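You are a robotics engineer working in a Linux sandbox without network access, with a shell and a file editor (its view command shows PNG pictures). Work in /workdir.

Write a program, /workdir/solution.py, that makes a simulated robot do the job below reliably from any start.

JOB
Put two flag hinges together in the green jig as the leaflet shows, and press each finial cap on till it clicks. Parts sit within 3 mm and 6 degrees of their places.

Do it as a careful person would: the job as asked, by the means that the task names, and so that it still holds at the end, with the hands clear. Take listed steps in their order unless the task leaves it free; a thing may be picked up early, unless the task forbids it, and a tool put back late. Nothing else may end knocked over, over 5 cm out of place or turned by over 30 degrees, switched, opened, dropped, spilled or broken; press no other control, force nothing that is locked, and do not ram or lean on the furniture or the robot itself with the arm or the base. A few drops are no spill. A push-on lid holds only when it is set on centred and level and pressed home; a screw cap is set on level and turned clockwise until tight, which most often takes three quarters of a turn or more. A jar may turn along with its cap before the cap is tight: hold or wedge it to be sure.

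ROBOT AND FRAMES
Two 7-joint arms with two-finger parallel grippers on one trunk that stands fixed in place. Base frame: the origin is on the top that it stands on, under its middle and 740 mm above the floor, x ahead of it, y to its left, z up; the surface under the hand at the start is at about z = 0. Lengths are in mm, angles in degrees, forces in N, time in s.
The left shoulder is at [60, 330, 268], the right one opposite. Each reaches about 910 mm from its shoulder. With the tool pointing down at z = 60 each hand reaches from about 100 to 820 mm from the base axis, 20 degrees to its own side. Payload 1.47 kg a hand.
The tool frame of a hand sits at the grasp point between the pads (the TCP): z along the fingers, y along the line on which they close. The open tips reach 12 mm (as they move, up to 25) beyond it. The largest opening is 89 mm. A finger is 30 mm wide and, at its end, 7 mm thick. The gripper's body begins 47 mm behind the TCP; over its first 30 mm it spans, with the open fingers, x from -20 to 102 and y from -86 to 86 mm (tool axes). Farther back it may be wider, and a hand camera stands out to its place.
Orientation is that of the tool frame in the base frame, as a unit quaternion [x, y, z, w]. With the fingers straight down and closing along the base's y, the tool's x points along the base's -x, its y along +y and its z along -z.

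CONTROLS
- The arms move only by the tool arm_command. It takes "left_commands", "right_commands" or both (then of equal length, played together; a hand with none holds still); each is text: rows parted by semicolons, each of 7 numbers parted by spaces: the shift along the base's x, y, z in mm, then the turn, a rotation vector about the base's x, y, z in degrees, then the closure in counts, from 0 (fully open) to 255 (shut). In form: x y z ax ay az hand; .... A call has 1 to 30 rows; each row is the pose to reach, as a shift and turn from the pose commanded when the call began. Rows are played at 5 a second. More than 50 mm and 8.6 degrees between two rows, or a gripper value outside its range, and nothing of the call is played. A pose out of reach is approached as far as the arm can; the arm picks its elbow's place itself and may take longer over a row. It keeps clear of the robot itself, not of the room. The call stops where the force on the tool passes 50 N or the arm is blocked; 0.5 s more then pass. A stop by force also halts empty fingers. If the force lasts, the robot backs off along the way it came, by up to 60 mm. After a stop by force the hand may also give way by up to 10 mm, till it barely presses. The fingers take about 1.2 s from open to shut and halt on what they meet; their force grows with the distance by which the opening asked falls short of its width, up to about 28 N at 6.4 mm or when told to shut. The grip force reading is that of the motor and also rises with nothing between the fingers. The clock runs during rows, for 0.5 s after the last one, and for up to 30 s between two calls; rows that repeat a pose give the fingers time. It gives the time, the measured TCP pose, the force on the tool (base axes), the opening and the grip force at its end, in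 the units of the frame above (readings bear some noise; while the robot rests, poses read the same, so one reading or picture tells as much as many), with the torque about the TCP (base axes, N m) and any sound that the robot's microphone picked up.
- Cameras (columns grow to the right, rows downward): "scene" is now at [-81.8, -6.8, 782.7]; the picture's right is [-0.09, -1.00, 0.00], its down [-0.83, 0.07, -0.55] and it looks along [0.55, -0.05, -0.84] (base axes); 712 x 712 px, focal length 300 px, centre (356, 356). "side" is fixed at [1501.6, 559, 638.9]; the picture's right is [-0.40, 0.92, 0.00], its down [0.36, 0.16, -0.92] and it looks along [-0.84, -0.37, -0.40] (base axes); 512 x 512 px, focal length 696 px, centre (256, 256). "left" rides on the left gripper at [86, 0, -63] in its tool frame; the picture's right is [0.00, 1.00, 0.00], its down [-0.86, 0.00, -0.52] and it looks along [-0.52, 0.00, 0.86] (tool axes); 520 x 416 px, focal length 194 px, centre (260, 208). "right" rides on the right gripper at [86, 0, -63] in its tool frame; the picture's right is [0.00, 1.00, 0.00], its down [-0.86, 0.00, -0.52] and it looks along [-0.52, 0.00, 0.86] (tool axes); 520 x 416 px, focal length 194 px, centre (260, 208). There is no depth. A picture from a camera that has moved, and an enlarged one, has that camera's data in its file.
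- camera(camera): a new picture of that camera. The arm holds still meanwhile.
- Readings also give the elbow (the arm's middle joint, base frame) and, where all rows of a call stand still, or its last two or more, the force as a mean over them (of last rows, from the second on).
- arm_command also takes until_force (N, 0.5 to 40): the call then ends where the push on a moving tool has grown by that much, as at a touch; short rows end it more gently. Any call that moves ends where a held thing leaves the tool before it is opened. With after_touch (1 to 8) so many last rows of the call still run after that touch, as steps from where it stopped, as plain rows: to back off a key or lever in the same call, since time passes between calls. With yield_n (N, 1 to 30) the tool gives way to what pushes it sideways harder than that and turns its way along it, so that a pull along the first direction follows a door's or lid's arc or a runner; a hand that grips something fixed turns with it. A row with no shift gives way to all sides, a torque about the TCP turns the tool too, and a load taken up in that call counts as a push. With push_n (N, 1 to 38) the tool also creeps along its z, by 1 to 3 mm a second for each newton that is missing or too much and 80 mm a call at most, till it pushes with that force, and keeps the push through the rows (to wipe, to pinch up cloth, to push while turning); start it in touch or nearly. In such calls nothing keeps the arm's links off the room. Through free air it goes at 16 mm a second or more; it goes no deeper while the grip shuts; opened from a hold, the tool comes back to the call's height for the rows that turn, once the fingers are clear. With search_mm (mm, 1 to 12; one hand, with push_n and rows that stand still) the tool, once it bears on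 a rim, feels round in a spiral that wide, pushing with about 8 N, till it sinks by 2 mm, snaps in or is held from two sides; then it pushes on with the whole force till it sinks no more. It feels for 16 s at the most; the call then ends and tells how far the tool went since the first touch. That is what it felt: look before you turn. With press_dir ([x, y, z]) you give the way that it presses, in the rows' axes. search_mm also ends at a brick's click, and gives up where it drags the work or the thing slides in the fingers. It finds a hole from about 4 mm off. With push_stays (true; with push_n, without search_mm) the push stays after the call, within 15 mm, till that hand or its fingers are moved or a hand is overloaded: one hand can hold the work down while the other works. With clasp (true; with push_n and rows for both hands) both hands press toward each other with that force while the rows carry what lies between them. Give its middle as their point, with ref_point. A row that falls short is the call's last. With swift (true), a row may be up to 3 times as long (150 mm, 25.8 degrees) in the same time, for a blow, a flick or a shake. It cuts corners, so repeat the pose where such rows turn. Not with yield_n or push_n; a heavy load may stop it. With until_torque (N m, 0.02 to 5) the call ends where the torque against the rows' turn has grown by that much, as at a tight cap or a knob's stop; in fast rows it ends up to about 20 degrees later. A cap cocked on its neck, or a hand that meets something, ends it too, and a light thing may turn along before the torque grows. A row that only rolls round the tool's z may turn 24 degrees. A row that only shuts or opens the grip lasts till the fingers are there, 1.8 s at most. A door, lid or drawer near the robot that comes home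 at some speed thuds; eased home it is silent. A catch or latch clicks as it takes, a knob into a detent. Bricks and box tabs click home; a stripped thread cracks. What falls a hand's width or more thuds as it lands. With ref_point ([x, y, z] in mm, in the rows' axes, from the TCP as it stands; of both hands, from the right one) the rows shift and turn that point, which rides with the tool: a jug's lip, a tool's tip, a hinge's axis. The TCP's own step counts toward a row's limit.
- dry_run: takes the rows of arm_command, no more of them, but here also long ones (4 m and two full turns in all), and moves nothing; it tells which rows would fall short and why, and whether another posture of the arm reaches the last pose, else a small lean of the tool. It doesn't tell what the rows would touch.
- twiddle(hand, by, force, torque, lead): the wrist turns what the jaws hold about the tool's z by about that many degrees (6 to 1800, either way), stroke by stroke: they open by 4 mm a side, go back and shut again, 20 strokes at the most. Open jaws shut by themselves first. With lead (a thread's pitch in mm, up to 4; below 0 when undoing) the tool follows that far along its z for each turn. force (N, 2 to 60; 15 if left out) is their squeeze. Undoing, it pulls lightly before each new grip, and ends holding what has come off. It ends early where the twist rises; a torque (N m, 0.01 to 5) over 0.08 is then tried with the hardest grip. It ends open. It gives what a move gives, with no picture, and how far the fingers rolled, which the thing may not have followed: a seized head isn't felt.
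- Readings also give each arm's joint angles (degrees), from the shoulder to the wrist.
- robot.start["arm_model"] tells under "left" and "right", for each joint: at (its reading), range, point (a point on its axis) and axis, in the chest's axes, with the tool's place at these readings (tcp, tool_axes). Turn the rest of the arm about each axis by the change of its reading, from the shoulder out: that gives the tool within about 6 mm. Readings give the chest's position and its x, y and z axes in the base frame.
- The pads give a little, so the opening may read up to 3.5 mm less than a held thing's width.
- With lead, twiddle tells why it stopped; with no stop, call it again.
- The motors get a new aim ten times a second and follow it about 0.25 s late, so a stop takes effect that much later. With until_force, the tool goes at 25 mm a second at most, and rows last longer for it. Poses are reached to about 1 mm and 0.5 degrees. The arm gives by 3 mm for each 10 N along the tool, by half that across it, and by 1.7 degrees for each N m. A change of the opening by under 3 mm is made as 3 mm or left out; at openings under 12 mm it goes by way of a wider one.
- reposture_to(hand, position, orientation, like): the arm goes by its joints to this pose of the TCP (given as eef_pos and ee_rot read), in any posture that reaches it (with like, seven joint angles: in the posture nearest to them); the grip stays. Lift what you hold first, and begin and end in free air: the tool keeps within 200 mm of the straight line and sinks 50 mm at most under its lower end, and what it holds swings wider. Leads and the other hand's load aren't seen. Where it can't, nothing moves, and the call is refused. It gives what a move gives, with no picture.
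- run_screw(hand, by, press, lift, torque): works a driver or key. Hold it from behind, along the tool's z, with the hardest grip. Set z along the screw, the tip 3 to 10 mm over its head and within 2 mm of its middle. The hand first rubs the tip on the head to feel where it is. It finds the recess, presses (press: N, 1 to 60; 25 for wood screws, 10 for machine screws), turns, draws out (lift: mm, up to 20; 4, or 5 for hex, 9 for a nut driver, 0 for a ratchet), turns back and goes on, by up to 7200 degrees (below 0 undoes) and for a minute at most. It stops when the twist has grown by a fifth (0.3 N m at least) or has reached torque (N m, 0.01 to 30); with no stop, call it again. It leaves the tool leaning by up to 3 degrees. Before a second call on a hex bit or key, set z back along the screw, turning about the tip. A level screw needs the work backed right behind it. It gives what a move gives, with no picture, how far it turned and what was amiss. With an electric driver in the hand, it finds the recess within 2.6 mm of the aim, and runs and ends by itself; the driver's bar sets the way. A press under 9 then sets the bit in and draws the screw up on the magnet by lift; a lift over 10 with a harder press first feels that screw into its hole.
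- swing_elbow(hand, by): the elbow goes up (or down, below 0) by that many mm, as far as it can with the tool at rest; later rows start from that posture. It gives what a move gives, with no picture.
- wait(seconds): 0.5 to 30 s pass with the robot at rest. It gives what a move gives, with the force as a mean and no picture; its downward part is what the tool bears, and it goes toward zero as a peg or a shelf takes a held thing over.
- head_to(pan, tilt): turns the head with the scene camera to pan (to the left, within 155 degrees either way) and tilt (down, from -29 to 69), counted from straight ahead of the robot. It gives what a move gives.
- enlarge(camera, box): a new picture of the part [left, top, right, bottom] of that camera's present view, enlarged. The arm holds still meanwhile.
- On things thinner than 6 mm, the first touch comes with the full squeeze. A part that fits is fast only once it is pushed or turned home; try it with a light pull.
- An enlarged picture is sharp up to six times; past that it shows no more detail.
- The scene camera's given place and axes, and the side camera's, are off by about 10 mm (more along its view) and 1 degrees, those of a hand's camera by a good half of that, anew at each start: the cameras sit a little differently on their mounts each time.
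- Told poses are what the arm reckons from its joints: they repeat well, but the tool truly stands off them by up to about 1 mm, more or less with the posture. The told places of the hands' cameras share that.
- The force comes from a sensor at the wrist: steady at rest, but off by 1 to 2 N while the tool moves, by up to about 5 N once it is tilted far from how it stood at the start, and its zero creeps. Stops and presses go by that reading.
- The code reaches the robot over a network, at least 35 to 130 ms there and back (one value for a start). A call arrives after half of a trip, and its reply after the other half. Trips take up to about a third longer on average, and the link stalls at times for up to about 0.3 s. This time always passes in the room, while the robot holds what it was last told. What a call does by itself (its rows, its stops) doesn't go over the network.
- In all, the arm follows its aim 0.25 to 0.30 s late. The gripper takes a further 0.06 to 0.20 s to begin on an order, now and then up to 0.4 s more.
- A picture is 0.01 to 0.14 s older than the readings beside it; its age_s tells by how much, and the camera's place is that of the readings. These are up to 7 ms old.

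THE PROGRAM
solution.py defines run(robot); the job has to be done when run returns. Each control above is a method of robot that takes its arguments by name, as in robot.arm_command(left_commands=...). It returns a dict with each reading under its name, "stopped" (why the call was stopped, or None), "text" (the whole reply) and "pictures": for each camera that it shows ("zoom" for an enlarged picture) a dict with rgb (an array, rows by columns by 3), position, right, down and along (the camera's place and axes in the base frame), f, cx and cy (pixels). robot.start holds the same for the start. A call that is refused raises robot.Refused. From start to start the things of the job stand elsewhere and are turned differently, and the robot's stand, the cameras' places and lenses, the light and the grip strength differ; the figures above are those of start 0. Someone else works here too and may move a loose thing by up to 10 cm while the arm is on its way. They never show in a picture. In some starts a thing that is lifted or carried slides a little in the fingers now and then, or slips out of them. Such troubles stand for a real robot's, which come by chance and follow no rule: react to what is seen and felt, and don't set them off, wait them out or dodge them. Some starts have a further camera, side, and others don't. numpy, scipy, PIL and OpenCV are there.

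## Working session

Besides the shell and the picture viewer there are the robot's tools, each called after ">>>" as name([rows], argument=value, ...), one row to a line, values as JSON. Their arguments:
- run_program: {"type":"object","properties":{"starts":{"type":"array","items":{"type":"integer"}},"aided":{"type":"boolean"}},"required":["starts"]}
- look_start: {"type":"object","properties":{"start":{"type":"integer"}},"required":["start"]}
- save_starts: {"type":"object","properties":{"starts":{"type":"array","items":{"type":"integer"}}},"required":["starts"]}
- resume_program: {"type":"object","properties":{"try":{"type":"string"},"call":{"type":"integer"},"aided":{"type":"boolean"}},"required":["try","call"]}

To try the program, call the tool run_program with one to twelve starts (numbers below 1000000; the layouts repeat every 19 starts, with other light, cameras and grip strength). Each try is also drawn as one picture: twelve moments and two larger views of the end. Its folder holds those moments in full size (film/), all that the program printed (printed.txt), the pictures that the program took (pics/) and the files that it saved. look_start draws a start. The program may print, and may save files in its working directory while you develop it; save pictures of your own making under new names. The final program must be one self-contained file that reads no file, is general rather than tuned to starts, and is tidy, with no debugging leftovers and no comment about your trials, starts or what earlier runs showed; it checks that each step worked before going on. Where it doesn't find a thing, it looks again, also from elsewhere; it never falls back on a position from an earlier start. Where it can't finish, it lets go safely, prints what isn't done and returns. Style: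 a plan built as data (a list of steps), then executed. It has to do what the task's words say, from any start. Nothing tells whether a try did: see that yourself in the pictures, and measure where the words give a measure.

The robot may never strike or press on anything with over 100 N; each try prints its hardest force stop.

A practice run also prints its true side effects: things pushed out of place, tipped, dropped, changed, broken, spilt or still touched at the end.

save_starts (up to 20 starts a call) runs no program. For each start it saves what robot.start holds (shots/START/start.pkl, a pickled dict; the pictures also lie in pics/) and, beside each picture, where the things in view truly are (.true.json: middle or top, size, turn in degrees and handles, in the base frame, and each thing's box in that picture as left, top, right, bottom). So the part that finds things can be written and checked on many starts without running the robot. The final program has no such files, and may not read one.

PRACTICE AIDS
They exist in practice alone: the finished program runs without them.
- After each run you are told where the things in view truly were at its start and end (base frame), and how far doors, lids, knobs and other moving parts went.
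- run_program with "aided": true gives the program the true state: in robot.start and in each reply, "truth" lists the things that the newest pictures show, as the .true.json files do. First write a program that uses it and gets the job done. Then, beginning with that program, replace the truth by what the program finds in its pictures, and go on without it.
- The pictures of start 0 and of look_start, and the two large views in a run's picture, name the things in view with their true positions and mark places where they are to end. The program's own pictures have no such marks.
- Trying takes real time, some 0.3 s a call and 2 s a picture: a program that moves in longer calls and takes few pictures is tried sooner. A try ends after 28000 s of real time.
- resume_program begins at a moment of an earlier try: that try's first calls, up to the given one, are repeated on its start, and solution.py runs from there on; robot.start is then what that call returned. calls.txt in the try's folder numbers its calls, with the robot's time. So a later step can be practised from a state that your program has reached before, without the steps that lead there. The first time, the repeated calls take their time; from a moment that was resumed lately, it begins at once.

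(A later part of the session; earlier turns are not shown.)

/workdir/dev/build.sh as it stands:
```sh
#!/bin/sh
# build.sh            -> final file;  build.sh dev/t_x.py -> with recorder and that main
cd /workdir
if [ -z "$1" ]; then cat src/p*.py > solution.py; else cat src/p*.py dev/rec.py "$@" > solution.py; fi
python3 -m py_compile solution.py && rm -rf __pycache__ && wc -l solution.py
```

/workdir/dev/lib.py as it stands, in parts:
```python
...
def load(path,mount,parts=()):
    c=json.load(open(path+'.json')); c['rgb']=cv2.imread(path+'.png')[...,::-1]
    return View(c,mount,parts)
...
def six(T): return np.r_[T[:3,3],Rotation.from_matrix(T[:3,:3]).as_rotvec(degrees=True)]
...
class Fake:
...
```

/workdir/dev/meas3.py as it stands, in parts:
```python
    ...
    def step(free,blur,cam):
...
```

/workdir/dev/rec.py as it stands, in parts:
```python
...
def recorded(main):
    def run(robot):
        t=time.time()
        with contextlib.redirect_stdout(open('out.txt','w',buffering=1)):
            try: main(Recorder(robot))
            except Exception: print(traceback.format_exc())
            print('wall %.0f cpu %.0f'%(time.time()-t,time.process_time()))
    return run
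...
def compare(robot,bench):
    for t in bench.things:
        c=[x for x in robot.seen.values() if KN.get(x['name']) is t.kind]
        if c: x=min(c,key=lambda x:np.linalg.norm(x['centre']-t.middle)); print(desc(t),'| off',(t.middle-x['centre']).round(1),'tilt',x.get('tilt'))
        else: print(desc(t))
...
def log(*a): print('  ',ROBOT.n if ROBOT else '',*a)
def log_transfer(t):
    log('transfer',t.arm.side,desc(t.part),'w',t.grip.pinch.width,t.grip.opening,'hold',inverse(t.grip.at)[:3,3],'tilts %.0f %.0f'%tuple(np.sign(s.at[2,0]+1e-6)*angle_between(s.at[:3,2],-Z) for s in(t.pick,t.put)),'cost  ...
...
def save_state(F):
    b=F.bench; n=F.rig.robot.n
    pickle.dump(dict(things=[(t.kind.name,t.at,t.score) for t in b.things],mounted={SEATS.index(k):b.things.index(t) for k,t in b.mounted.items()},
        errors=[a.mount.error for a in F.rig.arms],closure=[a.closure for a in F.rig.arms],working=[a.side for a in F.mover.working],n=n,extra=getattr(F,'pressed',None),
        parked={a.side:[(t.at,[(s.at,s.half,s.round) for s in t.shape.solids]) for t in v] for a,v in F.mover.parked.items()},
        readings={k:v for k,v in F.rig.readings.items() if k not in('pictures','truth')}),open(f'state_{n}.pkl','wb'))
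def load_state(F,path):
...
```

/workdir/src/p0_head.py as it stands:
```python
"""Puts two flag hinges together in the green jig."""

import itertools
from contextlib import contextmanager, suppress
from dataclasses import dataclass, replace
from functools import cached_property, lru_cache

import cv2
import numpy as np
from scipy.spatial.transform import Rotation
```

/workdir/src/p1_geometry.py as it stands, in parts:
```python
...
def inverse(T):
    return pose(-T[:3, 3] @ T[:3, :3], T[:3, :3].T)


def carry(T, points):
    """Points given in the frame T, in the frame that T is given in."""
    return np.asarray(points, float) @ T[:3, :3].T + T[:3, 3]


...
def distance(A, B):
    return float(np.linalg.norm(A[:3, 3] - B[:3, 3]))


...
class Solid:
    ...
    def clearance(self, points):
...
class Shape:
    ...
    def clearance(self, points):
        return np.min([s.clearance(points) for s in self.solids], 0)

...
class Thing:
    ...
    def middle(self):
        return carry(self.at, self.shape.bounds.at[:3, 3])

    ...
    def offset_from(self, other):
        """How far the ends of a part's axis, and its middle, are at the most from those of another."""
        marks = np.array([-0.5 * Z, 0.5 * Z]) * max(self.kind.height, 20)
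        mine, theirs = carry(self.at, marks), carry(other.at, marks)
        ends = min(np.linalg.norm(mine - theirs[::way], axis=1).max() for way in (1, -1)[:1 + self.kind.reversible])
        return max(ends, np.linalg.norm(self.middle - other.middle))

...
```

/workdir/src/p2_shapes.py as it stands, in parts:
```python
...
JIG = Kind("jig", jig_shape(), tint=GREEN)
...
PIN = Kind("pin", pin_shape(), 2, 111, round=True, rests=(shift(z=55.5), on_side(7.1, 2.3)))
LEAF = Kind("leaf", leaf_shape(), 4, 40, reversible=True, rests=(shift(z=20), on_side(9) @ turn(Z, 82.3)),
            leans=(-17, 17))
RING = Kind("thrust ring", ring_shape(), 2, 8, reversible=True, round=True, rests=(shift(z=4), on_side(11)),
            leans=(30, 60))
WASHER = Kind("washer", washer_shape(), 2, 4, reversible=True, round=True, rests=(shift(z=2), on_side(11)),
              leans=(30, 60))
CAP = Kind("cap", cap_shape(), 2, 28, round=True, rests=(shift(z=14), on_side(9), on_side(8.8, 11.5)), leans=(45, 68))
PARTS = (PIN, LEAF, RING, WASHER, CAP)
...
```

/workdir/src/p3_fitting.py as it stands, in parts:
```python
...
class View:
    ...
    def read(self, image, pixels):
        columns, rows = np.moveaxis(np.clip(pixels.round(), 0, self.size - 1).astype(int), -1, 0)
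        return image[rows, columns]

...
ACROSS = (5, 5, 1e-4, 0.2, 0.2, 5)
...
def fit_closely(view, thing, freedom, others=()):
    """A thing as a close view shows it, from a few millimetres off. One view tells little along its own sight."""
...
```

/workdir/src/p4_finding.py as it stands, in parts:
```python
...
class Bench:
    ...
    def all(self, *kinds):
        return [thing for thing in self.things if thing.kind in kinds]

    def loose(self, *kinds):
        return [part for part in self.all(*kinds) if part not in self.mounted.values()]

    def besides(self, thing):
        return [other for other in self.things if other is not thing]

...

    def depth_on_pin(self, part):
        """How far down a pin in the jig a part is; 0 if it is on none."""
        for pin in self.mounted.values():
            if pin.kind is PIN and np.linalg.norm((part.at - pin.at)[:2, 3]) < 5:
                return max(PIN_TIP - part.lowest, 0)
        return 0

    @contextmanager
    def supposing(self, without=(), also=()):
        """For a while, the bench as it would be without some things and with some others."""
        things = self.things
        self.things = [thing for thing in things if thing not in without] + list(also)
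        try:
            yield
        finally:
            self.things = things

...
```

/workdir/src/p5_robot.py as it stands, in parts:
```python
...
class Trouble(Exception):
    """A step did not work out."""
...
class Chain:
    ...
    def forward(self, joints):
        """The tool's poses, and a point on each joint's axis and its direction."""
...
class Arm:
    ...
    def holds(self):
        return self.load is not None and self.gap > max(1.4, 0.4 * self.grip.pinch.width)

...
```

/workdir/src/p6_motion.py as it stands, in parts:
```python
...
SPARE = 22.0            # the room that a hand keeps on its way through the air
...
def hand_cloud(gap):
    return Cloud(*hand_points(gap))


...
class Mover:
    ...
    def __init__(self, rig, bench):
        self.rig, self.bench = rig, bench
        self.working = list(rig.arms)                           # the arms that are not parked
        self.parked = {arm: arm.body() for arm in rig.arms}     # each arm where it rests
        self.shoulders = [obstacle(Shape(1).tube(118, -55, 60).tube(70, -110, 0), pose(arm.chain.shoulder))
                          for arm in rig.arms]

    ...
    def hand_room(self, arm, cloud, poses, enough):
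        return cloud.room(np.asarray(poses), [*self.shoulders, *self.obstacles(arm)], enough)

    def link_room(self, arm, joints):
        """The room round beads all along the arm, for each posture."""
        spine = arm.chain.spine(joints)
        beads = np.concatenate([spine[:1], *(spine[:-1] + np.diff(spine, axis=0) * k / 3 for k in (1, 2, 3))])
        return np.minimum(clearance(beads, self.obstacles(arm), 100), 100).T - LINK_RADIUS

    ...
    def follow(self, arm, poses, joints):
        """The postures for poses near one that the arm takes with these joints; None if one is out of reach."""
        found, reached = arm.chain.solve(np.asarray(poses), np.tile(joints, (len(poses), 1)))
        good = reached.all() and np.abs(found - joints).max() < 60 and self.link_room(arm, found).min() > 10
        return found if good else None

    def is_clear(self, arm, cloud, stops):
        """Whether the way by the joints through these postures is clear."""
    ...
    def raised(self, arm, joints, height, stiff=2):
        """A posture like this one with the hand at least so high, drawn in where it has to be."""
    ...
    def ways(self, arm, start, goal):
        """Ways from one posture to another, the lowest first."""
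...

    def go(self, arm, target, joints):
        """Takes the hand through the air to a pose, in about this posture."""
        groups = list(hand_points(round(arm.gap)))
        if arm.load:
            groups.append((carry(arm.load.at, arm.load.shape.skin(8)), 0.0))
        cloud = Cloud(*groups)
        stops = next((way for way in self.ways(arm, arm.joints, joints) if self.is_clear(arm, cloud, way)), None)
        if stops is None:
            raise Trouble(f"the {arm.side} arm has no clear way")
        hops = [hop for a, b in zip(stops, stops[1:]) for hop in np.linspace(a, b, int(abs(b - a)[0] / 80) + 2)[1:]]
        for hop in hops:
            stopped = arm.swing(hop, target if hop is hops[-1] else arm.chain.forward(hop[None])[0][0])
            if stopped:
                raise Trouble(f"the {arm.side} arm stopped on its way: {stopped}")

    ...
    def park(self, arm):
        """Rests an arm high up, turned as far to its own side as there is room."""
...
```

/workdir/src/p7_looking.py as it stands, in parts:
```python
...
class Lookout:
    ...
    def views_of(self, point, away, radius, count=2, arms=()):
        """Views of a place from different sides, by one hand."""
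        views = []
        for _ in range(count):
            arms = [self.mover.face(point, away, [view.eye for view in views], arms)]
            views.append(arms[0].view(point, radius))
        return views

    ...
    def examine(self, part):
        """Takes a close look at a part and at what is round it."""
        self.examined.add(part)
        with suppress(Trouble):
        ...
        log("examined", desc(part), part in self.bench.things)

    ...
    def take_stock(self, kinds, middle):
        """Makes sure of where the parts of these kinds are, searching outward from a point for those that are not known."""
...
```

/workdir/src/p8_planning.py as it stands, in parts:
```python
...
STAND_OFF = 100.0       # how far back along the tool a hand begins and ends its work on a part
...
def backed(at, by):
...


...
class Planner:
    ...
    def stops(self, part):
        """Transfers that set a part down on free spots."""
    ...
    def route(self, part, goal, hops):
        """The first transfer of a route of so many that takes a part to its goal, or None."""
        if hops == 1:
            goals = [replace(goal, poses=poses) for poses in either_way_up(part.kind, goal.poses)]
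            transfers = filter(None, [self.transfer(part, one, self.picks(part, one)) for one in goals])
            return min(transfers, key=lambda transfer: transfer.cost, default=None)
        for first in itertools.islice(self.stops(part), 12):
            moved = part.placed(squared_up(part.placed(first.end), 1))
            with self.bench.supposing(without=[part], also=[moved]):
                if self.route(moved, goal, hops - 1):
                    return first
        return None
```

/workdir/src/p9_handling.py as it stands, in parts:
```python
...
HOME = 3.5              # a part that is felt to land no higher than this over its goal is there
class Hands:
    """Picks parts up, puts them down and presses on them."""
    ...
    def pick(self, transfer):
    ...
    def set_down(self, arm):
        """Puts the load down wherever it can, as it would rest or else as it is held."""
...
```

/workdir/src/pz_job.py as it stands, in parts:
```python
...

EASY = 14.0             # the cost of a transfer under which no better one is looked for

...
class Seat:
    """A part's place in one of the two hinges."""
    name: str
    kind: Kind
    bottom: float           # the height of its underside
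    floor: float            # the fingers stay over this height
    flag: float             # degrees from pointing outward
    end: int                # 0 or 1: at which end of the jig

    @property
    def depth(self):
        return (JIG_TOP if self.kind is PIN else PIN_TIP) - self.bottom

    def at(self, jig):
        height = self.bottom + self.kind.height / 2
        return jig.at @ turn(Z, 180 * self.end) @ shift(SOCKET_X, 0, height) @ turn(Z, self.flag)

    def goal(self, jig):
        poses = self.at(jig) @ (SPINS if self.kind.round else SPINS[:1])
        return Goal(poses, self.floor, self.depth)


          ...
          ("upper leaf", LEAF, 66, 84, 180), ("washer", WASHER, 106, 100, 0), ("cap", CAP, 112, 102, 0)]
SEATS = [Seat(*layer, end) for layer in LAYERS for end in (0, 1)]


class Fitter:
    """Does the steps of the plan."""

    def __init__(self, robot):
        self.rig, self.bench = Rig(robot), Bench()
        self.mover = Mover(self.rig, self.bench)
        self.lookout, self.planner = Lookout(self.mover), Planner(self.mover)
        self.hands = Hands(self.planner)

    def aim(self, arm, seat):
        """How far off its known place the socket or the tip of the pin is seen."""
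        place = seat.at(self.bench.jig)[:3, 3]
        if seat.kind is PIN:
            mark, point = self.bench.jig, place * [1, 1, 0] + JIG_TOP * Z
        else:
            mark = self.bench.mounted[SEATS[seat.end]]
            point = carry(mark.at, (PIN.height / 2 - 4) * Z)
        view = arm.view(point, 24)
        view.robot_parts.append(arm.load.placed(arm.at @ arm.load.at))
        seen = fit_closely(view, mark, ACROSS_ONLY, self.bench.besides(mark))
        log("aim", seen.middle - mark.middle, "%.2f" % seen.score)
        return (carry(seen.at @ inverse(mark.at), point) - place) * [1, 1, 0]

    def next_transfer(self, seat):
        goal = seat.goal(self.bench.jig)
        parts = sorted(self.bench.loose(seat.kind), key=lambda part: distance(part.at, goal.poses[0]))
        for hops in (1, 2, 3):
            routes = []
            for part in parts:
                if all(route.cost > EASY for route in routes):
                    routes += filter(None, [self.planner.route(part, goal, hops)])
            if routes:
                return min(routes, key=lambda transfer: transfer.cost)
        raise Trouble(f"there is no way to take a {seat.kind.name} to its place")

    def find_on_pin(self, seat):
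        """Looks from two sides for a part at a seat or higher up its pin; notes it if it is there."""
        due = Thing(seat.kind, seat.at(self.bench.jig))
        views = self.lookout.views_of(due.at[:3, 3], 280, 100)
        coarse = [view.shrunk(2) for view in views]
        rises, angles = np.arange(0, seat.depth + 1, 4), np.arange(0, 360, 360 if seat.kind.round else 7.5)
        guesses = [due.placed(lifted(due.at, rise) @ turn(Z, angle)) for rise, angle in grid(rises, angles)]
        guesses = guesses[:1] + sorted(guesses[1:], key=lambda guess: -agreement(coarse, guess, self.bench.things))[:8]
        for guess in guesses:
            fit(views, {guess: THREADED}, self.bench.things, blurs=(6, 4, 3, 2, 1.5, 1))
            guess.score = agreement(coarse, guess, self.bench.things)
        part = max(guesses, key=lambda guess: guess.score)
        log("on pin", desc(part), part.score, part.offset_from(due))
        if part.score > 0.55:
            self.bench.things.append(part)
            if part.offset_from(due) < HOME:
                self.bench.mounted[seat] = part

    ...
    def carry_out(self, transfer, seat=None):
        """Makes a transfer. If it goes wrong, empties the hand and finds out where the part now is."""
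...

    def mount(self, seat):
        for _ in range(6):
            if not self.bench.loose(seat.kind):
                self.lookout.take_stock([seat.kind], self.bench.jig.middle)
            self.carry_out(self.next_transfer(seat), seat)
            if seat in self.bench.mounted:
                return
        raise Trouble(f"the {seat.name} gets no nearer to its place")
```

```bash
cd /workdir; python3 - <<'E'
def sub(path,a,b,n=1):
    s=open(path).read(); assert s.count(a)>=1,(path,a); open(path,'w').write(s.replace(a,b,n))
sub('src/p0_head.py','import itertools\n','import itertools\nimport re\nfrom collections.abc import Callable\n')
p='src/pz_job.py'
s=open(p).read()
a=s.index('    def next_transfer(self, seat):'); b=s.index('    def find_on_pin(self, seat):')
s=s[:a]+'''    def best_route(self, seat):
        """The first transfer of the best route by which a part can get to a seat, or None."""
        goal = seat.goal(self.bench.jig)
        parts = sorted(self.bench.loose(seat.kind), key=lambda part: distance(part.at, goal.poses[0]))
        for hops in (1, 2, 3):
            routes = []
            for part in parts:
                if all(route.cost > EASY for route in routes):
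                    routes += filter(None, [self.planner.route(part, goal, hops)])
            if routes:
                return min(routes, key=lambda transfer: transfer.cost)
        return None

    def aside(self, part):
        """A transfer that puts a part down on a free spot, at best one from which it goes to a seat; or None."""
        goal = LAST_SEATS[part.kind].goal(self.bench.jig)
        return self.planner.route(part, goal, 2) or next(self.planner.stops(part), None)

    def next_transfer(self, seat):
        """Takes a part toward a seat, or else moves one that keeps a hand from doing so."""
        transfer, due = self.best_route(seat), self.bench.loose(seat.kind)
        for other in self.bench.loose(*PARTS):
            if not transfer and any(0 < distance(part.at, other.at) < 130 for part in due):
                with self.bench.supposing(without=[other]):
                    helps = self.best_route(seat)
                transfer = helps and self.aside(other)
        if not transfer:
            raise Trouble(f"there is no way to take a {seat.kind.name} there" if due else f"no {seat.kind.name} is found")
        return transfer

    def will_be_shut_in(self, part):
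        """Whether the hinges, as far as they are built by then, will keep the hands from a part."""
        seat, jig = LAST_SEATS[part.kind], self.bench.jig
        if jig.clearance(part.middle[None])[0] > 110:
            return False
        with self.bench.supposing(also=[Thing(other.kind, other.at(jig)) for other in SEATS[:SEATS.index(seat)]]):
            return not (self.planner.route(part, seat.goal(jig), 1) or any(self.planner.stops(part)))

'''+s[b:]
a=s.index('    def mount(self, seat):')
s=s[:a]+'''    def put_aside(self, parts):
        for part in parts:
            transfer = part in self.bench.things and self.aside(part)
            if transfer:
                self.carry_out(transfer)

    def empty_hands(self):
        for arm in self.rig.arms:
            if arm.holds():
                self.lookout.examine(self.hands.set_down(arm))
            arm.load = None

    def get_bearings(self):
        self.lookout.get_bearings()

    def find_parts(self):
        self.lookout.take_stock(PARTS, self.bench.jig.middle)

    def make_room(self):
        self.put_aside(self.bench.on_jig())
        self.put_aside(filter(self.will_be_shut_in, self.bench.loose(LEAF, RING, WASHER, CAP)))

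    def mount(self, seat):
        for _ in range(6):
            if not self.bench.loose(seat.kind):
                self.lookout.take_stock([seat.kind], self.bench.jig.middle)
            self.put_aside(self.bench.on_jig())
            clicks = self.rig.clicks
            self.carry_out(self.next_transfer(seat), seat)
            if seat in self.bench.mounted:
                self.clicked[seat] = self.rig.clicks > clicks
                return
        raise Trouble(f"the {seat.name} gets no nearer to its place")

    def press(self, seat):
        if seat not in self.bench.mounted:
            self.mount(seat)
        cap, clicks = self.bench.mounted[seat], self.rig.clicks
        if self.clicked[seat]:
            return
        if not self.hands.press(cap):
            del self.bench.mounted[seat]
            self.lookout.examine(cap)
            raise Trouble("the cap is not felt on its pin")
        if self.rig.clicks == clicks:
            raise Trouble("the cap did not click")

    def look_over(self, end):
        """Sees from two sides that all the parts of a hinge are in their places."""
        seats = [seat for seat in SEATS if seat.end == end and seat.kind is not PIN]
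        views = self.lookout.views_of(SEATS[end].at(self.bench.jig)[:3, 3] + 15 * Z, 300, 85)
        for seat in seats:
            part = self.bench.mounted[seat]
            seen = [fit_closely(view, part, ACROSS, self.bench.besides(part)) for view in views]
            log("over", seat.name, ["%.2f %.1f" % (one.score, one.offset_from(part)) for one in seen])
            if not any(one.score > 0.3 and one.offset_from(part) < HOME for one in seen):
                raise Trouble(f"the {seat.name} is not seen in its place")

    def stand_clear(self):
        """Empties the hands and takes them out of the way."""
        with suppress(Trouble):
            self.empty_hands()
        for arm in self.rig.arms:
            self.mover.park(arm)


@dataclass(frozen=True)
class Step:
    """One step of the plan; its action checks its own work, and raises Trouble where that fell short."""
    title: str
    action: Callable
    arguments: tuple = ()
    tries: int = 6


PLAN = [
    Step("find the jig and set up the cameras", Fitter.get_bearings, tries=2),
    Step("find the parts", Fitter.find_parts, tries=2),
    Step("make room for the hinges", Fitter.make_room),
    *(Step(f"put the {seat} in its place", Fitter.mount, (seat,)) for seat in SEATS),
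    *(Step(f"press the {seat} on till it clicks", Fitter.press, (seat,), 4) for seat in SEATS if seat.kind is CAP),
    *(Step(f"see that hinge {end + 1} is whole", Fitter.look_over, (end,), 2) for end in (0, 1)),
]


def perform(fitter, step):
    """Tries a step till it works, or has failed too often; tells whether it worked."""
    for _ in range(step.tries):
        log_step(fitter, step)
        try:
            fitter.empty_hands()
            step.action(fitter, *step.arguments)
            return True
        except Trouble as trouble:
            print(f"Trying to {step.title}: {trouble}.")
    return False


def run(robot):
    fitter, steps = Fitter(robot), list(PLAN)
    while steps and perform(fitter, steps[0]):
        steps.pop(0)
    fitter.stand_clear()
    print("\\n".join(f"Not done: {step.title}." for step in steps) or "Both hinges are together and capped.")
'''
s=s.replace('''    @property
    def depth(self):''','''    def __str__(self):
        return f"{self.name} of hinge {self.end + 1}"

    @property
    def depth(self):''')
s=s.replace('''for end in (0, 1)]


class Fitter''','''for end in (0, 1)]
LAST_SEATS = {seat.kind: seat for seat in SEATS}


class Fitter''')
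s=s.replace('''        self.hands = Hands(self.planner)
''','''        self.hands = Hands(self.planner)
        self.clicked = {}       # seat -> whether its part clicked as it was put there
''')
s=s.replace('''        return (carry(seen.at @ inverse(mark.at), point) - place) * [1, 1, 0]
''','''        if seen.score < 0.3 or seen.offset_from(mark) > 5:
            seen = mark
        return (carry(seen.at @ inverse(mark.at), point) - place) * [1, 1, 0]
''')
open(p,'w').write(s)
sub('src/p4_finding.py','''    @contextmanager
    def supposing''','''    def on_jig(self):
        """The loose parts that lie on the jig."""
        return [part for part in self.loose(*PARTS)
                if self.jig.clearance(part.middle[None] * [1, 1, 0] + 5 * Z)[0] < 0 and not self.depth_on_pin(part)]

    @contextmanager
    def supposing''')
E
cat >> dev/rec.py <<'E'
def log_step(F,step):
    print('==',F.rig.robot.n,step.title,F.rig.readings['time_s'])
    if F.bench.all(JIG): F.pressed=PLAN.index(step); save_state(F)
    if step is PLAN[2]: compare(F.rig.robot,F.bench)
def job(robot,resume=None):
    F=fitter(robot,resume); steps=list(PLAN)
    if resume:
        steps=steps[pickle.load(open(f'/workdir/runs/{resume[0]}/state_{resume[1]}.pkl','rb'))['extra'] or resume[2]:]
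        F.lookout.examined=set(F.bench.things); F.clicked={s:False for s in F.bench.mounted}
    while steps and perform(F,steps[0]): steps.pop(0)
    F.stand_clear()
    print('RESULT',"Not done: "+steps[0].title if steps else 'ok',F.rig.readings['time_s'],'clicks',F.rig.clicks)
E
cat > dev/t_job.py <<'E'
run=recorded(lambda robot: job(robot,('019_start0',309,14)))
E
sh dev/build.sh dev/t_job.py; cat dev/o.sh; cat dev/e_plan.py | head -40
```

```text
2532 solution.py
#!/bin/sh
# o.sh RUN [grep -v pattern]
cat /workdir/runs/$1*/out.txt | grep -vE "${2:-at grip}" | sed 's/  */ /g; s/\[ /[/g; s/-\?0\. /0 /g' | cut -c1-180
exec(open('/workdir/dev/lib.py').read())
SURVEYS=['012']
def offline(s):
    d=[x for r in SURVEYS for x in glob.glob(f'/workdir/runs/{r}_start{s}')][-1]; st=pickle.load(open(d+'/rec.pkl','rb')); F=Fitter(Fake(st)); load_state(F,glob.glob(d+'/state_*.pkl')[0])
    for a in F.rig.arms:
        q=F.mover.upright(a,np.sign(a.chain.shoulder[1])*100,0); at=a.chain.forward(q[None])[0][0]
        F.rig.readings.update({a.side+'_joint angles':q,a.side+'_eef_pos':at[:3,3],a.side+'_ee_rot':Rotation.from_matrix(at[:3,:3]).as_quat()}); F.mover.parked[a]=a.body()
    return F
if __name__=='__main__':
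  for s in map(int,sys.argv[1:]):
    F=offline(s)
    for seat in SEATS:
        while seat not in F.bench.mounted:
            t=F.next_transfer(seat); log_transfer(t); t.part.at=t.end; t.part.at=squared_up(t.part,1)
            if t.goal.depth: F.bench.mounted[seat]=t.part
```

>>> resume_program(try="runs/019_start0", call=309, aided=true)

```text
start 0: the program ran to its end; ended at 754 s after 33 calls; force stops 0; side effects: none; picture: runs/021_start0/film.png
truly, at the start (base frame, mm): headed hinge pin middle [283.0, 168.0, 60.0], turned -165.0 degrees; flag leaf middle [656.0, 60.0, 27.0], turned -14.0 degrees; flag leaf middle [769.0, -13.0, 32.0], turned -130.0 degrees; red thrust ring middle [512.0, -117.0, 11.0], turned 130.0 degrees; brass washer middle [185.0, 143.0, 28.0], turned -165.0 degrees; headed hinge pin middle [235.0, 156.0, 60.0], turned -165.0 degrees; flag leaf middle [682.0, -26.0, 32.0], turned 124.0 degrees; flag leaf middle [524.0, -72.0, 20.0], turned 121.0 degrees; red thrust ring middle [387.0, -71.0, 4.0], turned 33.0 degrees; brass washer middle [138.0, 130.0, 28.0], turned -165.0 degrees; black finial cap middle [257.0, -93.0, 9.0], turned -39.0 degrees; black finial cap middle [377.0, 122.0, 9.0], turned 154.0 degrees; flag hinge pair leaflet middle [587.0, -265.0, 133.0], turned -169.0 degrees; wooden pin board middle [222.0, 116.0, 17.0], turned -165.0 degrees
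truly, at the end (base frame, mm): flag leaf middle [545.0, 25.0, 86.0], turned 180.0 degrees; flag leaf middle [456.0, 25.0, 86.0], turned 0.0 degrees; red thrust ring middle [569.0, 25.0, 62.0], turned -162.0 degrees; brass washer middle [433.0, 25.0, 108.0], turned 121.0 degrees; headed hinge pin middle [568.0, 25.0, 64.0], turned 180.0 degrees; flag leaf middle [592.0, 25.0, 38.0], turned 0.0 degrees; flag leaf middle [409.0, 25.0, 38.0], turned 180.0 degrees; red thrust ring middle [433.0, 25.0, 62.0], turned 91.0 degrees; brass washer middle [569.0, 24.0, 108.0], turned 150.0 degrees; black finial cap middle [433.0, 25.0, 126.0], turned -73.0 degrees; black finial cap middle [458.0, 170.0, 9.0], turned 82.0 degrees
```

```bash
cd /workdir; sh dev/o.sh 021
```

```text
== 309 put the cap of hinge 2 in its place 702.7
 309 transfer right cap [457.2 169.2 8.6] tilt 101 s9.8 w 18 29 hold [-12.9 0 17.9] tilts 56 -45 cost 18.7 to [569. 25. 126.] cpu 1
 310 TROUBLE the right arm has no clear way
 314 examined cap [457.4 169.6 8.6] tilt 101 s10.9 True
Trying to put the cap of hinge 2 in its place: the right arm has no clear way.
== 314 put the cap of hinge 2 in its place 708.6
 314 transfer right cap [457.4 169.6 8.6] tilt 101 s10.9 w 18 29 hold [-12.9 0 17.9] tilts 56 -45 cost 23.7 to [569. 25. 126.] cpu 4
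 315 TROUBLE the right arm has no clear way
 319 examined cap [456.9 169.8 8.6] tilt 101 s9.9 True
Trying to put the cap of hinge 2 in its place: the right arm has no clear way.
== 319 put the cap of hinge 2 in its place 715.5
 319 transfer right cap [456.9 169.8 8.6] tilt 101 s9.9 w 18 29 hold [-12.9 0 17.9] tilts 56 -45 cost 28.7 to [569. 25. 126.] cpu 7
 320 TROUBLE the right arm has no clear way
 324 examined cap [457.1 169.2 8.6] tilt 101 s9.7 True
Trying to put the cap of hinge 2 in its place: the right arm has no clear way.
== 324 put the cap of hinge 2 in its place 722.5
 324 transfer right cap [457.1 169.2 8.6] tilt 101 s9.7 w 18 29 hold [-12.9 0 17.9] tilts 56 -45 cost 33.7 to [569. 25. 126.] cpu 10
 325 TROUBLE the right arm has no clear way
 329 examined cap [457.2 169.3 8.6] tilt 101 s10.3 True
Trying to put the cap of hinge 2 in its place: the right arm has no clear way.
== 329 put the cap of hinge 2 in its place 730.9
 329 transfer right cap [457.2 169.3 8.6] tilt 101 s10.3 w 18 29 hold [-12.9 0 17.9] tilts 56 -45 cost 38.7 to [569. 25. 126.] cpu 13
 330 TROUBLE the right arm has no clear way
 334 examined cap [457.1 169.3 8.6] tilt 101 s9.7 True
Trying to put the cap of hinge 2 in its place: the right arm has no clear way.
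== 334 put the cap of hinge 2 in its place 737.9
 334 transfer right cap [457.1 169.3 8.6] tilt 101 s9.7 w 18 29 hold [-12.9 0 17.9] tilts 56 -45 cost 43.7 to [569. 25. 126.] cpu 17
 335 TROUBLE the right arm has no clear way
 339 examined cap [457.1 169.3 8.6] tilt 101 s10.0 True
Trying to put the cap of hinge 2 in its place: the right arm has no clear way.
RESULT Not done: put the cap of hinge 2 in its place 753.7 clicks 0
wall 55 cpu 19
```

```bash
cd /workdir; cat dev/lib.py | cut -c1-220 | head -70
```

```text
import glob,json,pickle,sys,os,time
for _f in sorted(glob.glob('/workdir/src/p*.py')): exec(compile(open(_f).read(),_f,'exec'))
exec(open('/workdir/dev/rec.py').read())
np.set_printoptions(precision=2,suppress=True,linewidth=170)
def load(path,mount,parts=()):
    c=json.load(open(path+'.json')); c['rgb']=cv2.imread(path+'.png')[...,::-1]
    return View(c,mount,parts)
def draw(view,things,others=(),k=1,gamma=.8,label=None):
    im=cv2.resize(view.rgb[...,::-1],None,fx=k,fy=k,interpolation=cv2.INTER_CUBIC); im=(255*(im/255.)**gamma).astype(np.uint8)
    for t in things:
        P,px,n,w=view.outline(t,view.screens(t,[*things,*others]))
        if not len(px): continue
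        m,tr=view.misfit(px,n,1.0)
        for p,a,b in zip(px,m,tr):
            q=((p+.5)*k-.5)
            cv2.circle(im,(int(q[0]*16),int(q[1]*16)),14,(0,255,0) if b>.5 and abs(a)<1 else (0,0,255),-1,cv2.LINE_AA,4)
    if label: cv2.putText(im,label,(4,14),0,.5,(0,255,255),1)
    return im
def sheet(ims,cols,out='/workdir/dev/v.png'):
    H=max(i.shape[0] for i in ims);W=max(i.shape[1] for i in ims)
    ims=[np.pad(i,((0,H-i.shape[0]),(0,W-i.shape[1]),(0,0))) for i in ims]
    while len(ims)%cols: ims.append(ims[0]*0)
    cv2.imwrite(out,np.vstack([np.hstack(ims[i:i+cols]) for i in range(0,len(ims),cols)]))
def six(T): return np.r_[T[:3,3],Rotation.from_matrix(T[:3,:3]).as_rotvec(degrees=True)]
def fitdims(views,thing,build,dims,free,blur=1.0,others=()):
    "one Gauss-Newton step on the named dimensions"
    A=[];B=[];W=[]
    sh=build(**dims); sh2=[build(**{**dims,k:dims[k]+1e-4}) for k in free]
    for v in views:
        eye=carry(inverse(thing.at),v.eye)
        P,T,seen=sh.edges(eye); P=carry(thing.at,P);T=T@thing.at[:3,:3].T
        seen&=v.sees(P,others)
        if not seen.any(): continue
        px=v.project(P[seen]); n=unit(v.project(P[seen]+.1*T[seen])-px)[:,::-1]*[1,-1]
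        m,tr=v.misfit(px,n,blur)
        A.append(np.stack([((v.project(carry(thing.at,s.edges(eye)[0][seen]))-px)*n).sum(1)/1e-4 for s in sh2],1));B.append(m);W.append(tr)
    A,B,W=map(np.concatenate,(A,B,W))
    d=np.linalg.solve((A.T*W)@A+np.eye(len(free))*1.,(A.T*W)@B)
    for k,x in zip(free,d): dims[k]+=x
    thing.shape=build(**dims)
    return np.sqrt((W*B*B).sum()/W.sum())
def show(d): print({k:round(float(v),2) for k,v in d.items()})
def truth_of(s):
    out={}
    for f in glob.glob(f'/workdir/shots/{s%19}/pics/*.true.json')+glob.glob(f'/workdir/shots/{s%19+19}/pics/*.true.json'):
        j=json.load(open(f))
        for t in (j if isinstance(j,list) else j['things']): out[(t['name'],*np.round(np.array(t['centre'])/3))]=t
    return list(out.values())
def records(d):
    f=open(d+'/rec.pkl','rb'); start=pickle.load(f); R=[]
    while True:
        try: R.append(pickle.load(f))
        except EOFError: return start,R
def unslim(r): return {**r,'pictures':{k:{**p,'rgb':cv2.imdecode(p['rgb'],1)} for k,p in r.get('pictures',{}).items()}}
class Fake:
    class Refused(Exception): pass
    def __init__(s,start): s.start=start
def views_of(d,want=None):
    "rig and {call number: View (with .arm,.tool,.gap,.truth,.joints)}"
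    start,R=records(d); rig=Rig(Fake(start)); V={}; n=start.get('first',0)
    for name,kw,r in R:
        if isinstance(r,str): continue
        n+=1
        if name in('camera','enlarge'):
            if want is not None and n not in want: continue
            arm={a.side:a for a in rig.arms}.get(kw['camera'])
            v=View(list(unslim(r)['pictures'].values())[0],arm.mount if arm else Mount(),rig.bodies() if arm else ())
            v.arm=arm; v.truth=r.get('truth'); v.n=n; v.whole=name=='camera'
            if arm: v.tool=arm.at; v.gap=arm.gap; v.joints=arm.joints
            V[n]=v
```

```bash
cd /workdir; sed -n '70,200p' dev/lib.py | cut -c1-200; cat >> dev/lib.py <<'E'
def state(run,n):
    d=glob.glob(f'/workdir/runs/{run}*')[0]; st=pickle.load(open(d+'/rec.pkl','rb')); F=Fitter(Fake(st)); load_state(F,f'{d}/state_{n}.pkl'); return F
E
cat > dev/e_x.py <<'E'
exec(open('/workdir/dev/lib.py').read())
F=state('021',314); M=F.mover
t=F.next_transfer(SEATS[11]); arm=t.arm; log_transfer(t)
start=backed(t.pick.at,STAND_OFF); q=M.follow(arm,[start],t.pick.joints)[0]; print(six(start),q,t.pick.joints)
cloud=hand_cloud(29)
print('link',M.link_room(arm,q[None]).round(),'hand',M.hand_room(arm,cloud,[start],40))
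for h in (150,200,250,320,390): print(h,M.raised(arm,q,h))
for way in M.ways(arm,arm.joints,q):
    J=np.concatenate([np.linspace(a,b,30) for a,b in zip(way,way[1:])]); r=M.link_room(arm,J); h=M.hand_room(arm,cloud,arm.chain.forward(J)[0],40)
    print(len(way),r.min().round(),r.min(1).argmin(),r.min(0).argmin(),h.min().round(),h.argmin())
E
python3 dev/e_x.py
```

```text
            V[n]=v
        else: rig.readings.update(r)
    return rig,V
def rundir(s): return sorted(glob.glob(f'/workdir/runs/*_start{s}'))[-1]
def calib(V,rig):
    out=[]
    for arm in rig.arms:
        vs=[v for v in V.values() if v.arm is arm and not v.whole][:4]
        for v in vs: v.robot_parts=[]; v.told=arm.camera
        F=[obstacle(FINGER,finger_frames(v.gap)[i%2]) for i,v in enumerate(vs)]
        out.append(fit_mount(vs,F)); arm.F=F
        for v in vs: del V[v.n]
    return np.array(out)
def true_things(V):
    T={}
    for v in V.values():
        for t in v.truth or (): T[(t['name'],*np.round(np.array(t['centre'])/4))]=t
    return list(T.values())
def survey_data(s):
    "calibrated tiles and a bench with the fixtures (cached)"
    rig,V=views_of(glob.glob(f'/workdir/runs/00[89]_start{s}')[0]); TT=true_things(V); f=f'/tmp/sv{s}.pkl'
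    FX=(JIG,LEAFLET,PIN_BOARD,LEAF_BOARD); b=Bench()
    W=[v for v in V.values() if v.arm and v.whole]; T=[V[v.n+1] for v in W]
    if not os.path.exists(f):
        calib(V,rig)
        J=b.find_fixture(W,JIG,np.array([250,0]),600); b.things.append(J)
        fit(T,{J:ON_TOP_NEARLY},mounts={a.mount:SWIVEL for a in rig.arms},blurs=(6,5,4,3,3,2,2,1.5,1.5,1,1))
        for k,nm in zip(FX[1:],('hinge pair','pin board','leaf board')):
            t=[t for t in TT if nm in t['name']][-1]; B=Thing(k,level_poses(np.array([[*t['centre'][:2],t['yaw']]]))[0]); fit(W+T,{B:ON_TOP},b.things); b.things.append(B)
        fit(T,{t:ON_TOP for t in b.tops},mounts={a.mount:SWIVEL for a in rig.arms})
        pickle.dump(([a.mount.error for a in rig.arms],[t.at for t in b.things]),open(f,'wb'))
    E,A=pickle.load(open(f,'rb'))
    for a,e in zip(rig.arms,E): a.mount.error=e
    for v in T: v.__dict__.pop('free',None)
    b.things=[Thing(k,a) for k,a in zip(FX,A)]
    return b,T,[t for t in TT if KN.get(t['name']) in PARTS]
def at_state(run,n,want=None,state_run=None):
    "Fitter in a saved state, and the run's views on its mounts"
    d=f'/workdir/runs/{run}'; rig,V=views_of(d,want); F=Fitter(rig.robot); load_state(F,f'/workdir/runs/{state_run or run}/state_{n}.pkl')
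    for a,b in zip(rig.arms,F.rig.arms): a.mount.error=b.mount.error
    return F,V
def draw_strays(v,things,extra=()):
    S=Strays(v,things); im=draw(v,[*things,*extra]); im[S.edges]=(255,255,0); return im
def crop(v,im,p,r,k=1,size=250):
    c=(v.project(np.array(p,float))+.5)*k-.5; z=size/(2*r*v.scale(np.array(p,float))*k)
    return cv2.warpAffine(im,np.array([[z,0,size/2-z*c[0]],[0,z,size/2-z*c[1]]]),(size,size),flags=cv2.INTER_CUBIC)
    transfer right cap [457.4 169.6   8.6] tilt 101 s10.9 w 18 29 hold [-12.95   0.    17.9 ] tilts 56 -45 cost 18.7 to [569.  25. 126.] cpu 1
[367.44 184.18  84.49 154.33 -12.45  82.92] [ 75.96  37.09  -0.14 101.72 -69.49  62.39 132.23] [ 66.7   46.1   -0.23  96.2  -77.64  55.67 134.18]
link [[33. 52. 52. 52. 52. 52. 52. 52. 52. 52. 52. 52. 44. 51. 52. 52. 52. 52. 52. 52. 52. 52. 52. 52. 52. 39. 52. 52. 52. 52. 52. 52. 52. 52. 52. 52. 52. 46. 33. 52.]] hand [40.]
150 [array([ 76.32,  29.78,  -0.12, 102.5 , -66.31,  65.11, 125.6 ])]
200 [array([ 76.66,  25.08,  -0.11, 101.68, -63.96,  67.68, 120.26])]
250 [array([ 77.03,  21.26,  -0.1 ,  99.59, -61.81,  70.66, 114.8 ])]
320 [array([ 77.62,  17.55,  -0.09,  94.48, -59.29,  75.47, 107.05])]
390 [array([ 78.27,  15.98,  -0.08,  86.58, -57.48,  80.98,  99.15])]
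2 33.0 20 0 -4.0 12
3 -3.0 28 38 5.0 10
3 -31.0 29 38 13.0 10
4 -47.0 64 38 40.0 0
4 -51.0 71 38 37.0 59
4 -57.0 75 38 40.0 66
4 -61.0 77 38 40.0 0
4 -26.0 82 38 40.0 0
5 -47.0 94 38 40.0 0
5 -56.0 106 38 40.0 0
5 -26.0 112 38 40.0 0
6 -47.0 124 38 40.0 0
6 -56.0 136 38 40.0 0
5 -26.0 112 38 40.0 0
6 -47.0 124 38 40.0 0
6 -56.0 136 38 40.0 0
```

```bash
cd /workdir; cat > dev/sub.py <<'E'
def sub(path,a,b,n=1):
    if '/' not in path:
        import glob; path=glob.glob(f'/workdir/src/{path}*')[0]
    s=open(path).read(); assert s.count(a)>=1,(path,a); open(path,'w').write(s.replace(a,b,n))
def cut(path,a,b,new):
    import glob; path=glob.glob(f'/workdir/src/{path}*')[0]
    s=open(path).read(); i=s.index(a); j=s.index(b,i+1) if b else len(s); open(path,'w').write(s[:i]+new+s[j:])
E
python3 - <<'E'
exec(open('/workdir/dev/sub.py').read())
sub('p6','''    def go(self, arm, target, joints):''','''    def detour(self, arm, cloud, start, goal):
        """Grows clear ways out of two postures at random till two of them join; None if they do not."""
        random, trees = np.random.default_rng(0), ([[start]], [[goal]])
        for side in (0, 1) * 600:
            mine, others = trees[side], trees[1 - side]
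            way, other = mine[random.integers(len(mine))], others[random.integers(len(others))]
            joints = way[-1] + random.uniform(0, 0.6) * (other[-1] - way[-1]) + random.normal(0, [14, 14, 5, 14, 20, 20, 30])
            joints = np.clip(joints, arm.chain.low, arm.chain.high)
            if (self.link_room(arm, joints[None]).min() > SPARE
                    and self.hand_room(arm, cloud, arm.chain.forward(joints[None])[0], SPARE + 11)[0] > SPARE + 10
                    and self.is_clear(arm, cloud, [way[-1], joints])):
                mine.append([*way, joints])
                other = min(others, key=lambda other: np.abs(other[-1] - joints).max())
                if self.is_clear(arm, cloud, [joints, other[-1]]):
                    return (mine[-1] + other[::-1])[::1 - 2 * side]
        return None

    def go(self, arm, target, joints):''')
sub('p6','''        if stops is None:
''','''        stops = stops or self.detour(arm, cloud, arm.joints, joints)
        if not stops:
''')
cut('pz','''        for hops in (1, 2, 3):
            routes = []''','''    def aside(''','''        best = None
        for (hops, good_enough), part in itertools.product(enumerate(GOOD_ENOUGH, 1), parts):
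            if not best or best.cost > good_enough:
                routes = filter(None, [best, self.planner.route(part, goal, hops)])
                best = min(routes, key=lambda transfer: transfer.cost, default=None)
        return best

''')
sub('pz','EASY = 14.0             # the cost of a transfer under which no better one is looked for','GOOD_ENOUGH = (14, 30, 75)      # the costs under which no further route of one, two or three transfers is looked for')
sub('p8','''                if self.route(moved, goal, hops - 1):
                    return first
''','''                rest = self.route(moved, goal, hops - 1)
            if rest:
                return replace(first, cost=first.cost + rest.cost)
''')
sub('p8','''"""The first transfer of a route of so many that takes a part to its goal, or None."""''','''"""The first of so many transfers that take a part to its goal, with the cost of them all; or None."""''')
E
cat > dev/e_x.py <<'E'
exec(open('/workdir/dev/lib.py').read())
for n in (309,314,319,324):
    F=state('021',n); M=F.mover
    t=F.next_transfer(SEATS[11]); arm=t.arm
    start=backed(t.pick.at,STAND_OFF); q=M.follow(arm,[start],t.pick.joints)[0]
    t0=time.time(); w=M.detour(arm,hand_cloud(29),arm.joints,q); print(time.time()-t0); print(w and np.c_[np.array(w),arm.chain.forward(np.array(w))[0][:,:3,3]].round())
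E
python3 dev/e_x.py; grep -n "class Cloud" -A32 src/p1_geometry.py; grep -n "^def clearance" -A10 src/p1_geometry.py
```

```text
0.02684760093688965
[[ 17.   4.  -2. 125.  52.  64.  62. 457. -63. 201.]
 [ 39.  17.  -0.  77. -35.  37.  87. 654.  80. 489.]
 [ 76.  36.  -0. 103. -70.  62. 133. 367. 182.  84.]]
0.03554725646972656
[[ 35.  20.  -1.  97.  33.  66.  15. 473.  70. 214.]
 [ 46.  24.   1.  88.  22.  81.  70. 367. 116. 210.]
 [ 76.  37.  -0. 102. -69.  62. 132. 367. 184.  84.]]
0.03358960151672363
[[ 34.  20.  -0.  97.  33.  66.  16. 473.  71. 215.]
 [ 45.  24.   2.  88.  22.  82.  70. 367. 116. 211.]
 [ 76.  38.  -0. 101. -69.  63. 132. 367. 185.  84.]]
0.03665041923522949
[[ 33.  20.   1.  98.  32.  66.  16. 472.  71. 215.]
 [ 44.  24.   2.  89.  21.  81.  70. 366. 116. 210.]
 [ 76.  36.  -0. 104. -71.  61. 133. 367. 181.  84.]]
316:class Cloud:
317-    """Points on a moving body, in groups that each need so much room."""
318-
319-    def __init__(self, *groups):
320-        self.points = np.concatenate([points for points, _ in groups])
321-        self.needs = np.concatenate([np.full(len(points), need) for points, need in groups])
322-        cells, cell_of = np.unique(np.round(self.points / 16), axis=0, return_inverse=True)
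323-        self.cells, self.cell_of = 16 * cells, cell_of.ravel()
324-
325-    def room(self, poses, obstacles, enough):
326-        """The room that is to spare at each pose, up to enough."""
327-        axes, places = poses[:, :3, :3], poses[:, :3, 3]
328-        enough_for_all = enough + self.needs.max()
329-        coarse = clearance(self.cells @ axes.transpose(0, 2, 1) + places[:, None], obstacles, enough_for_all + 14)
330-        i, j = np.nonzero(coarse[:, self.cell_of] - 14 - self.needs < enough)
331-        points = np.einsum("nij,nj->ni", axes[i], self.points[j]) + places[i]
332-        room = np.full(len(poses), float(enough))
333-        np.minimum.at(room, i, clearance(points, obstacles, enough_for_all) - self.needs[j])
334-        return room
305:def clearance(points, obstacles, enough):
306-    """Each point's distance from the table and the obstacles; exact only up to enough."""
307-    found = points[..., 2].copy()
308-    for thing in obstacles:
309-        local, box = carry(inverse(thing.at), points), thing.shape.bounds
310-        near = (np.abs(local - box.at[:3, 3]) < box.half + enough).all(-1)
311-        if near.any():
312-            found[near] = np.minimum(found[near], thing.shape.clearance(local[near]))
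313-    return found
314-
315-
```

```bash
cd /workdir; python3 - <<'E'
exec(open('/workdir/dev/sub.py').read())
cut('p6','''        random, trees = np''','''            if (self.link_room(arm, joints[None]).min() > SPARE''','''        random, trees = self.random, ([[start]], [[goal]])
        for side in (0, 1) * 600:
            mine, others = trees[side], trees[1 - side]
            way, other = mine[random.integers(len(mine))], others[random.integers(len(others))]
            step = random.uniform(0, 0.6) * (other[-1] - way[-1]) + random.normal(0, [14, 14, 5, 14, 20, 20, 30])
            joints = np.clip(way[-1] + step, arm.chain.low, arm.chain.high)
''')
sub('p6','''        self.shoulders = [''','''        self.random = np.random.default_rng(0)
        self.shoulders = [''')
E
sh dev/build.sh dev/t_job.py
```

```text
2550 solution.py
```

>>> resume_program(try="runs/019_start0", call=309, aided=true)

```text
start 0: the program ran to its end; ended at 783 s after 59 calls; force stops 0; side effects: none; picture: runs/022_start0/film.png
truly, at the start (base frame, mm): headed hinge pin middle [283.0, 168.0, 60.0], turned -165.0 degrees; flag leaf middle [656.0, 60.0, 27.0], turned -14.0 degrees; flag leaf middle [769.0, -13.0, 32.0], turned -130.0 degrees; red thrust ring middle [512.0, -117.0, 11.0], turned 130.0 degrees; brass washer middle [185.0, 143.0, 28.0], turned -165.0 degrees; headed hinge pin middle [235.0, 156.0, 60.0], turned -165.0 degrees; flag leaf middle [682.0, -26.0, 32.0], turned 124.0 degrees; flag leaf middle [524.0, -72.0, 20.0], turned 121.0 degrees; red thrust ring middle [387.0, -71.0, 4.0], turned 33.0 degrees; brass washer middle [138.0, 130.0, 28.0], turned -165.0 degrees; black finial cap middle [257.0, -93.0, 9.0], turned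 -39.0 degrees; black finial cap middle [377.0, 122.0, 9.0], turned 154.0 degrees; flag hinge pair leaflet middle [587.0, -265.0, 133.0], turned -169.0 degrees; wooden pin board middle [222.0, 116.0, 17.0], turned -165.0 degrees
truly, at the end (base frame, mm): headed hinge pin middle [432.0, 25.0, 64.0], turned -171.0 degrees; flag leaf middle [545.0, 25.0, 86.0], turned 179.0 degrees; flag leaf middle [456.0, 25.0, 86.0], turned 0.0 degrees; red thrust ring middle [569.0, 25.0, 62.0], turned -162.0 degrees; brass washer middle [433.0, 25.0, 108.0], turned 121.0 degrees; headed hinge pin middle [568.0, 25.0, 64.0], turned 180.0 degrees; flag leaf middle [592.0, 25.0, 38.0], turned 0.0 degrees; flag leaf middle [409.0, 25.0, 38.0], turned 180.0 degrees; red thrust ring middle [433.0, 26.0, 62.0], turned 91.0 degrees; brass washer middle [569.0, 25.0, 108.0], turned 150.0 degrees; black finial cap middle [433.0, 25.0, 125.0], turned -73.0 degrees; black finial cap middle [568.0, 25.0, 125.0], turned -9.0 degrees
```

```bash
cd /workdir; sh dev/o.sh 022
```

```text
== 309 put the cap of hinge 2 in its place 702.7
 309 transfer right cap [457.2 169.2 8.6] tilt 101 s9.8 w 18 29 hold [-12.9 0 17.9] tilts 56 -45 cost 18.7 to [569. 25. 126.] cpu 1
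 313 sight [-1.6 0.7 0 ] [0 0 -1.1] 0.64
 315 sight [1.2 -0.6 0 ] [0 0 0.1] 0.68
 322 load [0.4 0.1 0.5] [-0.5 -0.2 0.4] 0.64 | loose [0.8 0 0.2] [-0.1 -0.7 0.1] 0.64 gap 17.6
 323 aim [-0.9 0 -0.2] 0.73
 325 lowered 0.1 of 7 [-0.3 0.1 0.3]
 328 check [0.6 0.1 0.3] [0 0.1 0 ] 0.55
== 328 press the cap of hinge 1 on till it clicks 733.1
 332 touch [0.2 0.6 -0.2] tilt 0
 332 bear [0 0 0.] [-0.4 -0.3 1.5] 0
 333 bear [0.2 0.3 -0.1] [-0.5 -0.4 3.8] 0
 334 bear [0.2 0.3 -0.3] [-0.4 -0.3 6.5] 0
 335 bear [0.3 -0.1 -0.4] [-0.2 -0.2 8.6] 0
 336 bear [0.5 0.4 -0.5] [-0.8 -0.4 10.9] 0
 337 bear [0.6 0 -0.5] [-0.8 -0.2 12.2] 0
 338 bear [0.6 0.5 -0.7] [-0.6 -0.3 14.6] 0
 339 bear [-0.1 0.1 -0.9] [-0.4 -0.1 17. ] 0
 340 bear [-0.3 -0.4 -1. ] [-0.1 0.3 20.2] 0
 341 bear [0 0.3 -0.9] [-0.4 0 22.8] 0
 342 bear [-0.6 -0.2 -1.9] [-0.5 0 24.4] 1
== 344 press the cap of hinge 2 on till it clicks 752.5
 348 touch [0.3 0.4 -0.7] tilt 0
 348 bear [0 0 0.] [-0.4 0.2 1. ] 1
 349 bear [-0.2 0.3 0 ] [-0.2 0.1 3.1] 1
 350 bear [0.5 0 -0.2] [-0.7 0.3 5.3] 1
 351 bear [0.6 0 -0.3] [-0.5 0.4 7.5] 1
 352 bear [0 0.1 -0.4] [-0.4 0.4 8.8] 1
 353 bear [0.7 0.3 -0.5] [-0.5 0.2 12.3] 1
 354 bear [0.5 0.3 -0.5] [-0.3 0.2 13.1] 1
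 355 bear [0.5 0 -0.5] [-0.6 0 15. ] 1
 356 bear [-0.6 -0.2 -1.7] [-0.7 -0.2 18.3] 2
== 358 see that hinge 1 is whole 768.8
 362 over lower leaf ['1.00 1.8', '0.82 1.5']
 362 over thrust ring ['0.00 0.0', '0.44 1.7']
 362 over upper leaf ['1.00 1.4', '0.78 1.1']
 362 over washer ['0.93 0.9', '0.83 1.0']
 362 over cap ['0.74 1.0', '0.68 0.6']
== 362 see that hinge 2 is whole 772.5
 366 over lower leaf ['0.99 2.2', '0.86 1.7']
 366 over thrust ring ['0.00 0.0', '0.61 1.7']
 366 over upper leaf ['0.99 0.6', '0.84 0.3']
 366 over washer ['0.94 0.5', '0.83 0.6']
 366 over cap ['0.65 0.8', '0.68 1.0']
RESULT ok 783.0 clicks 2
wall 106 cpu 4
```

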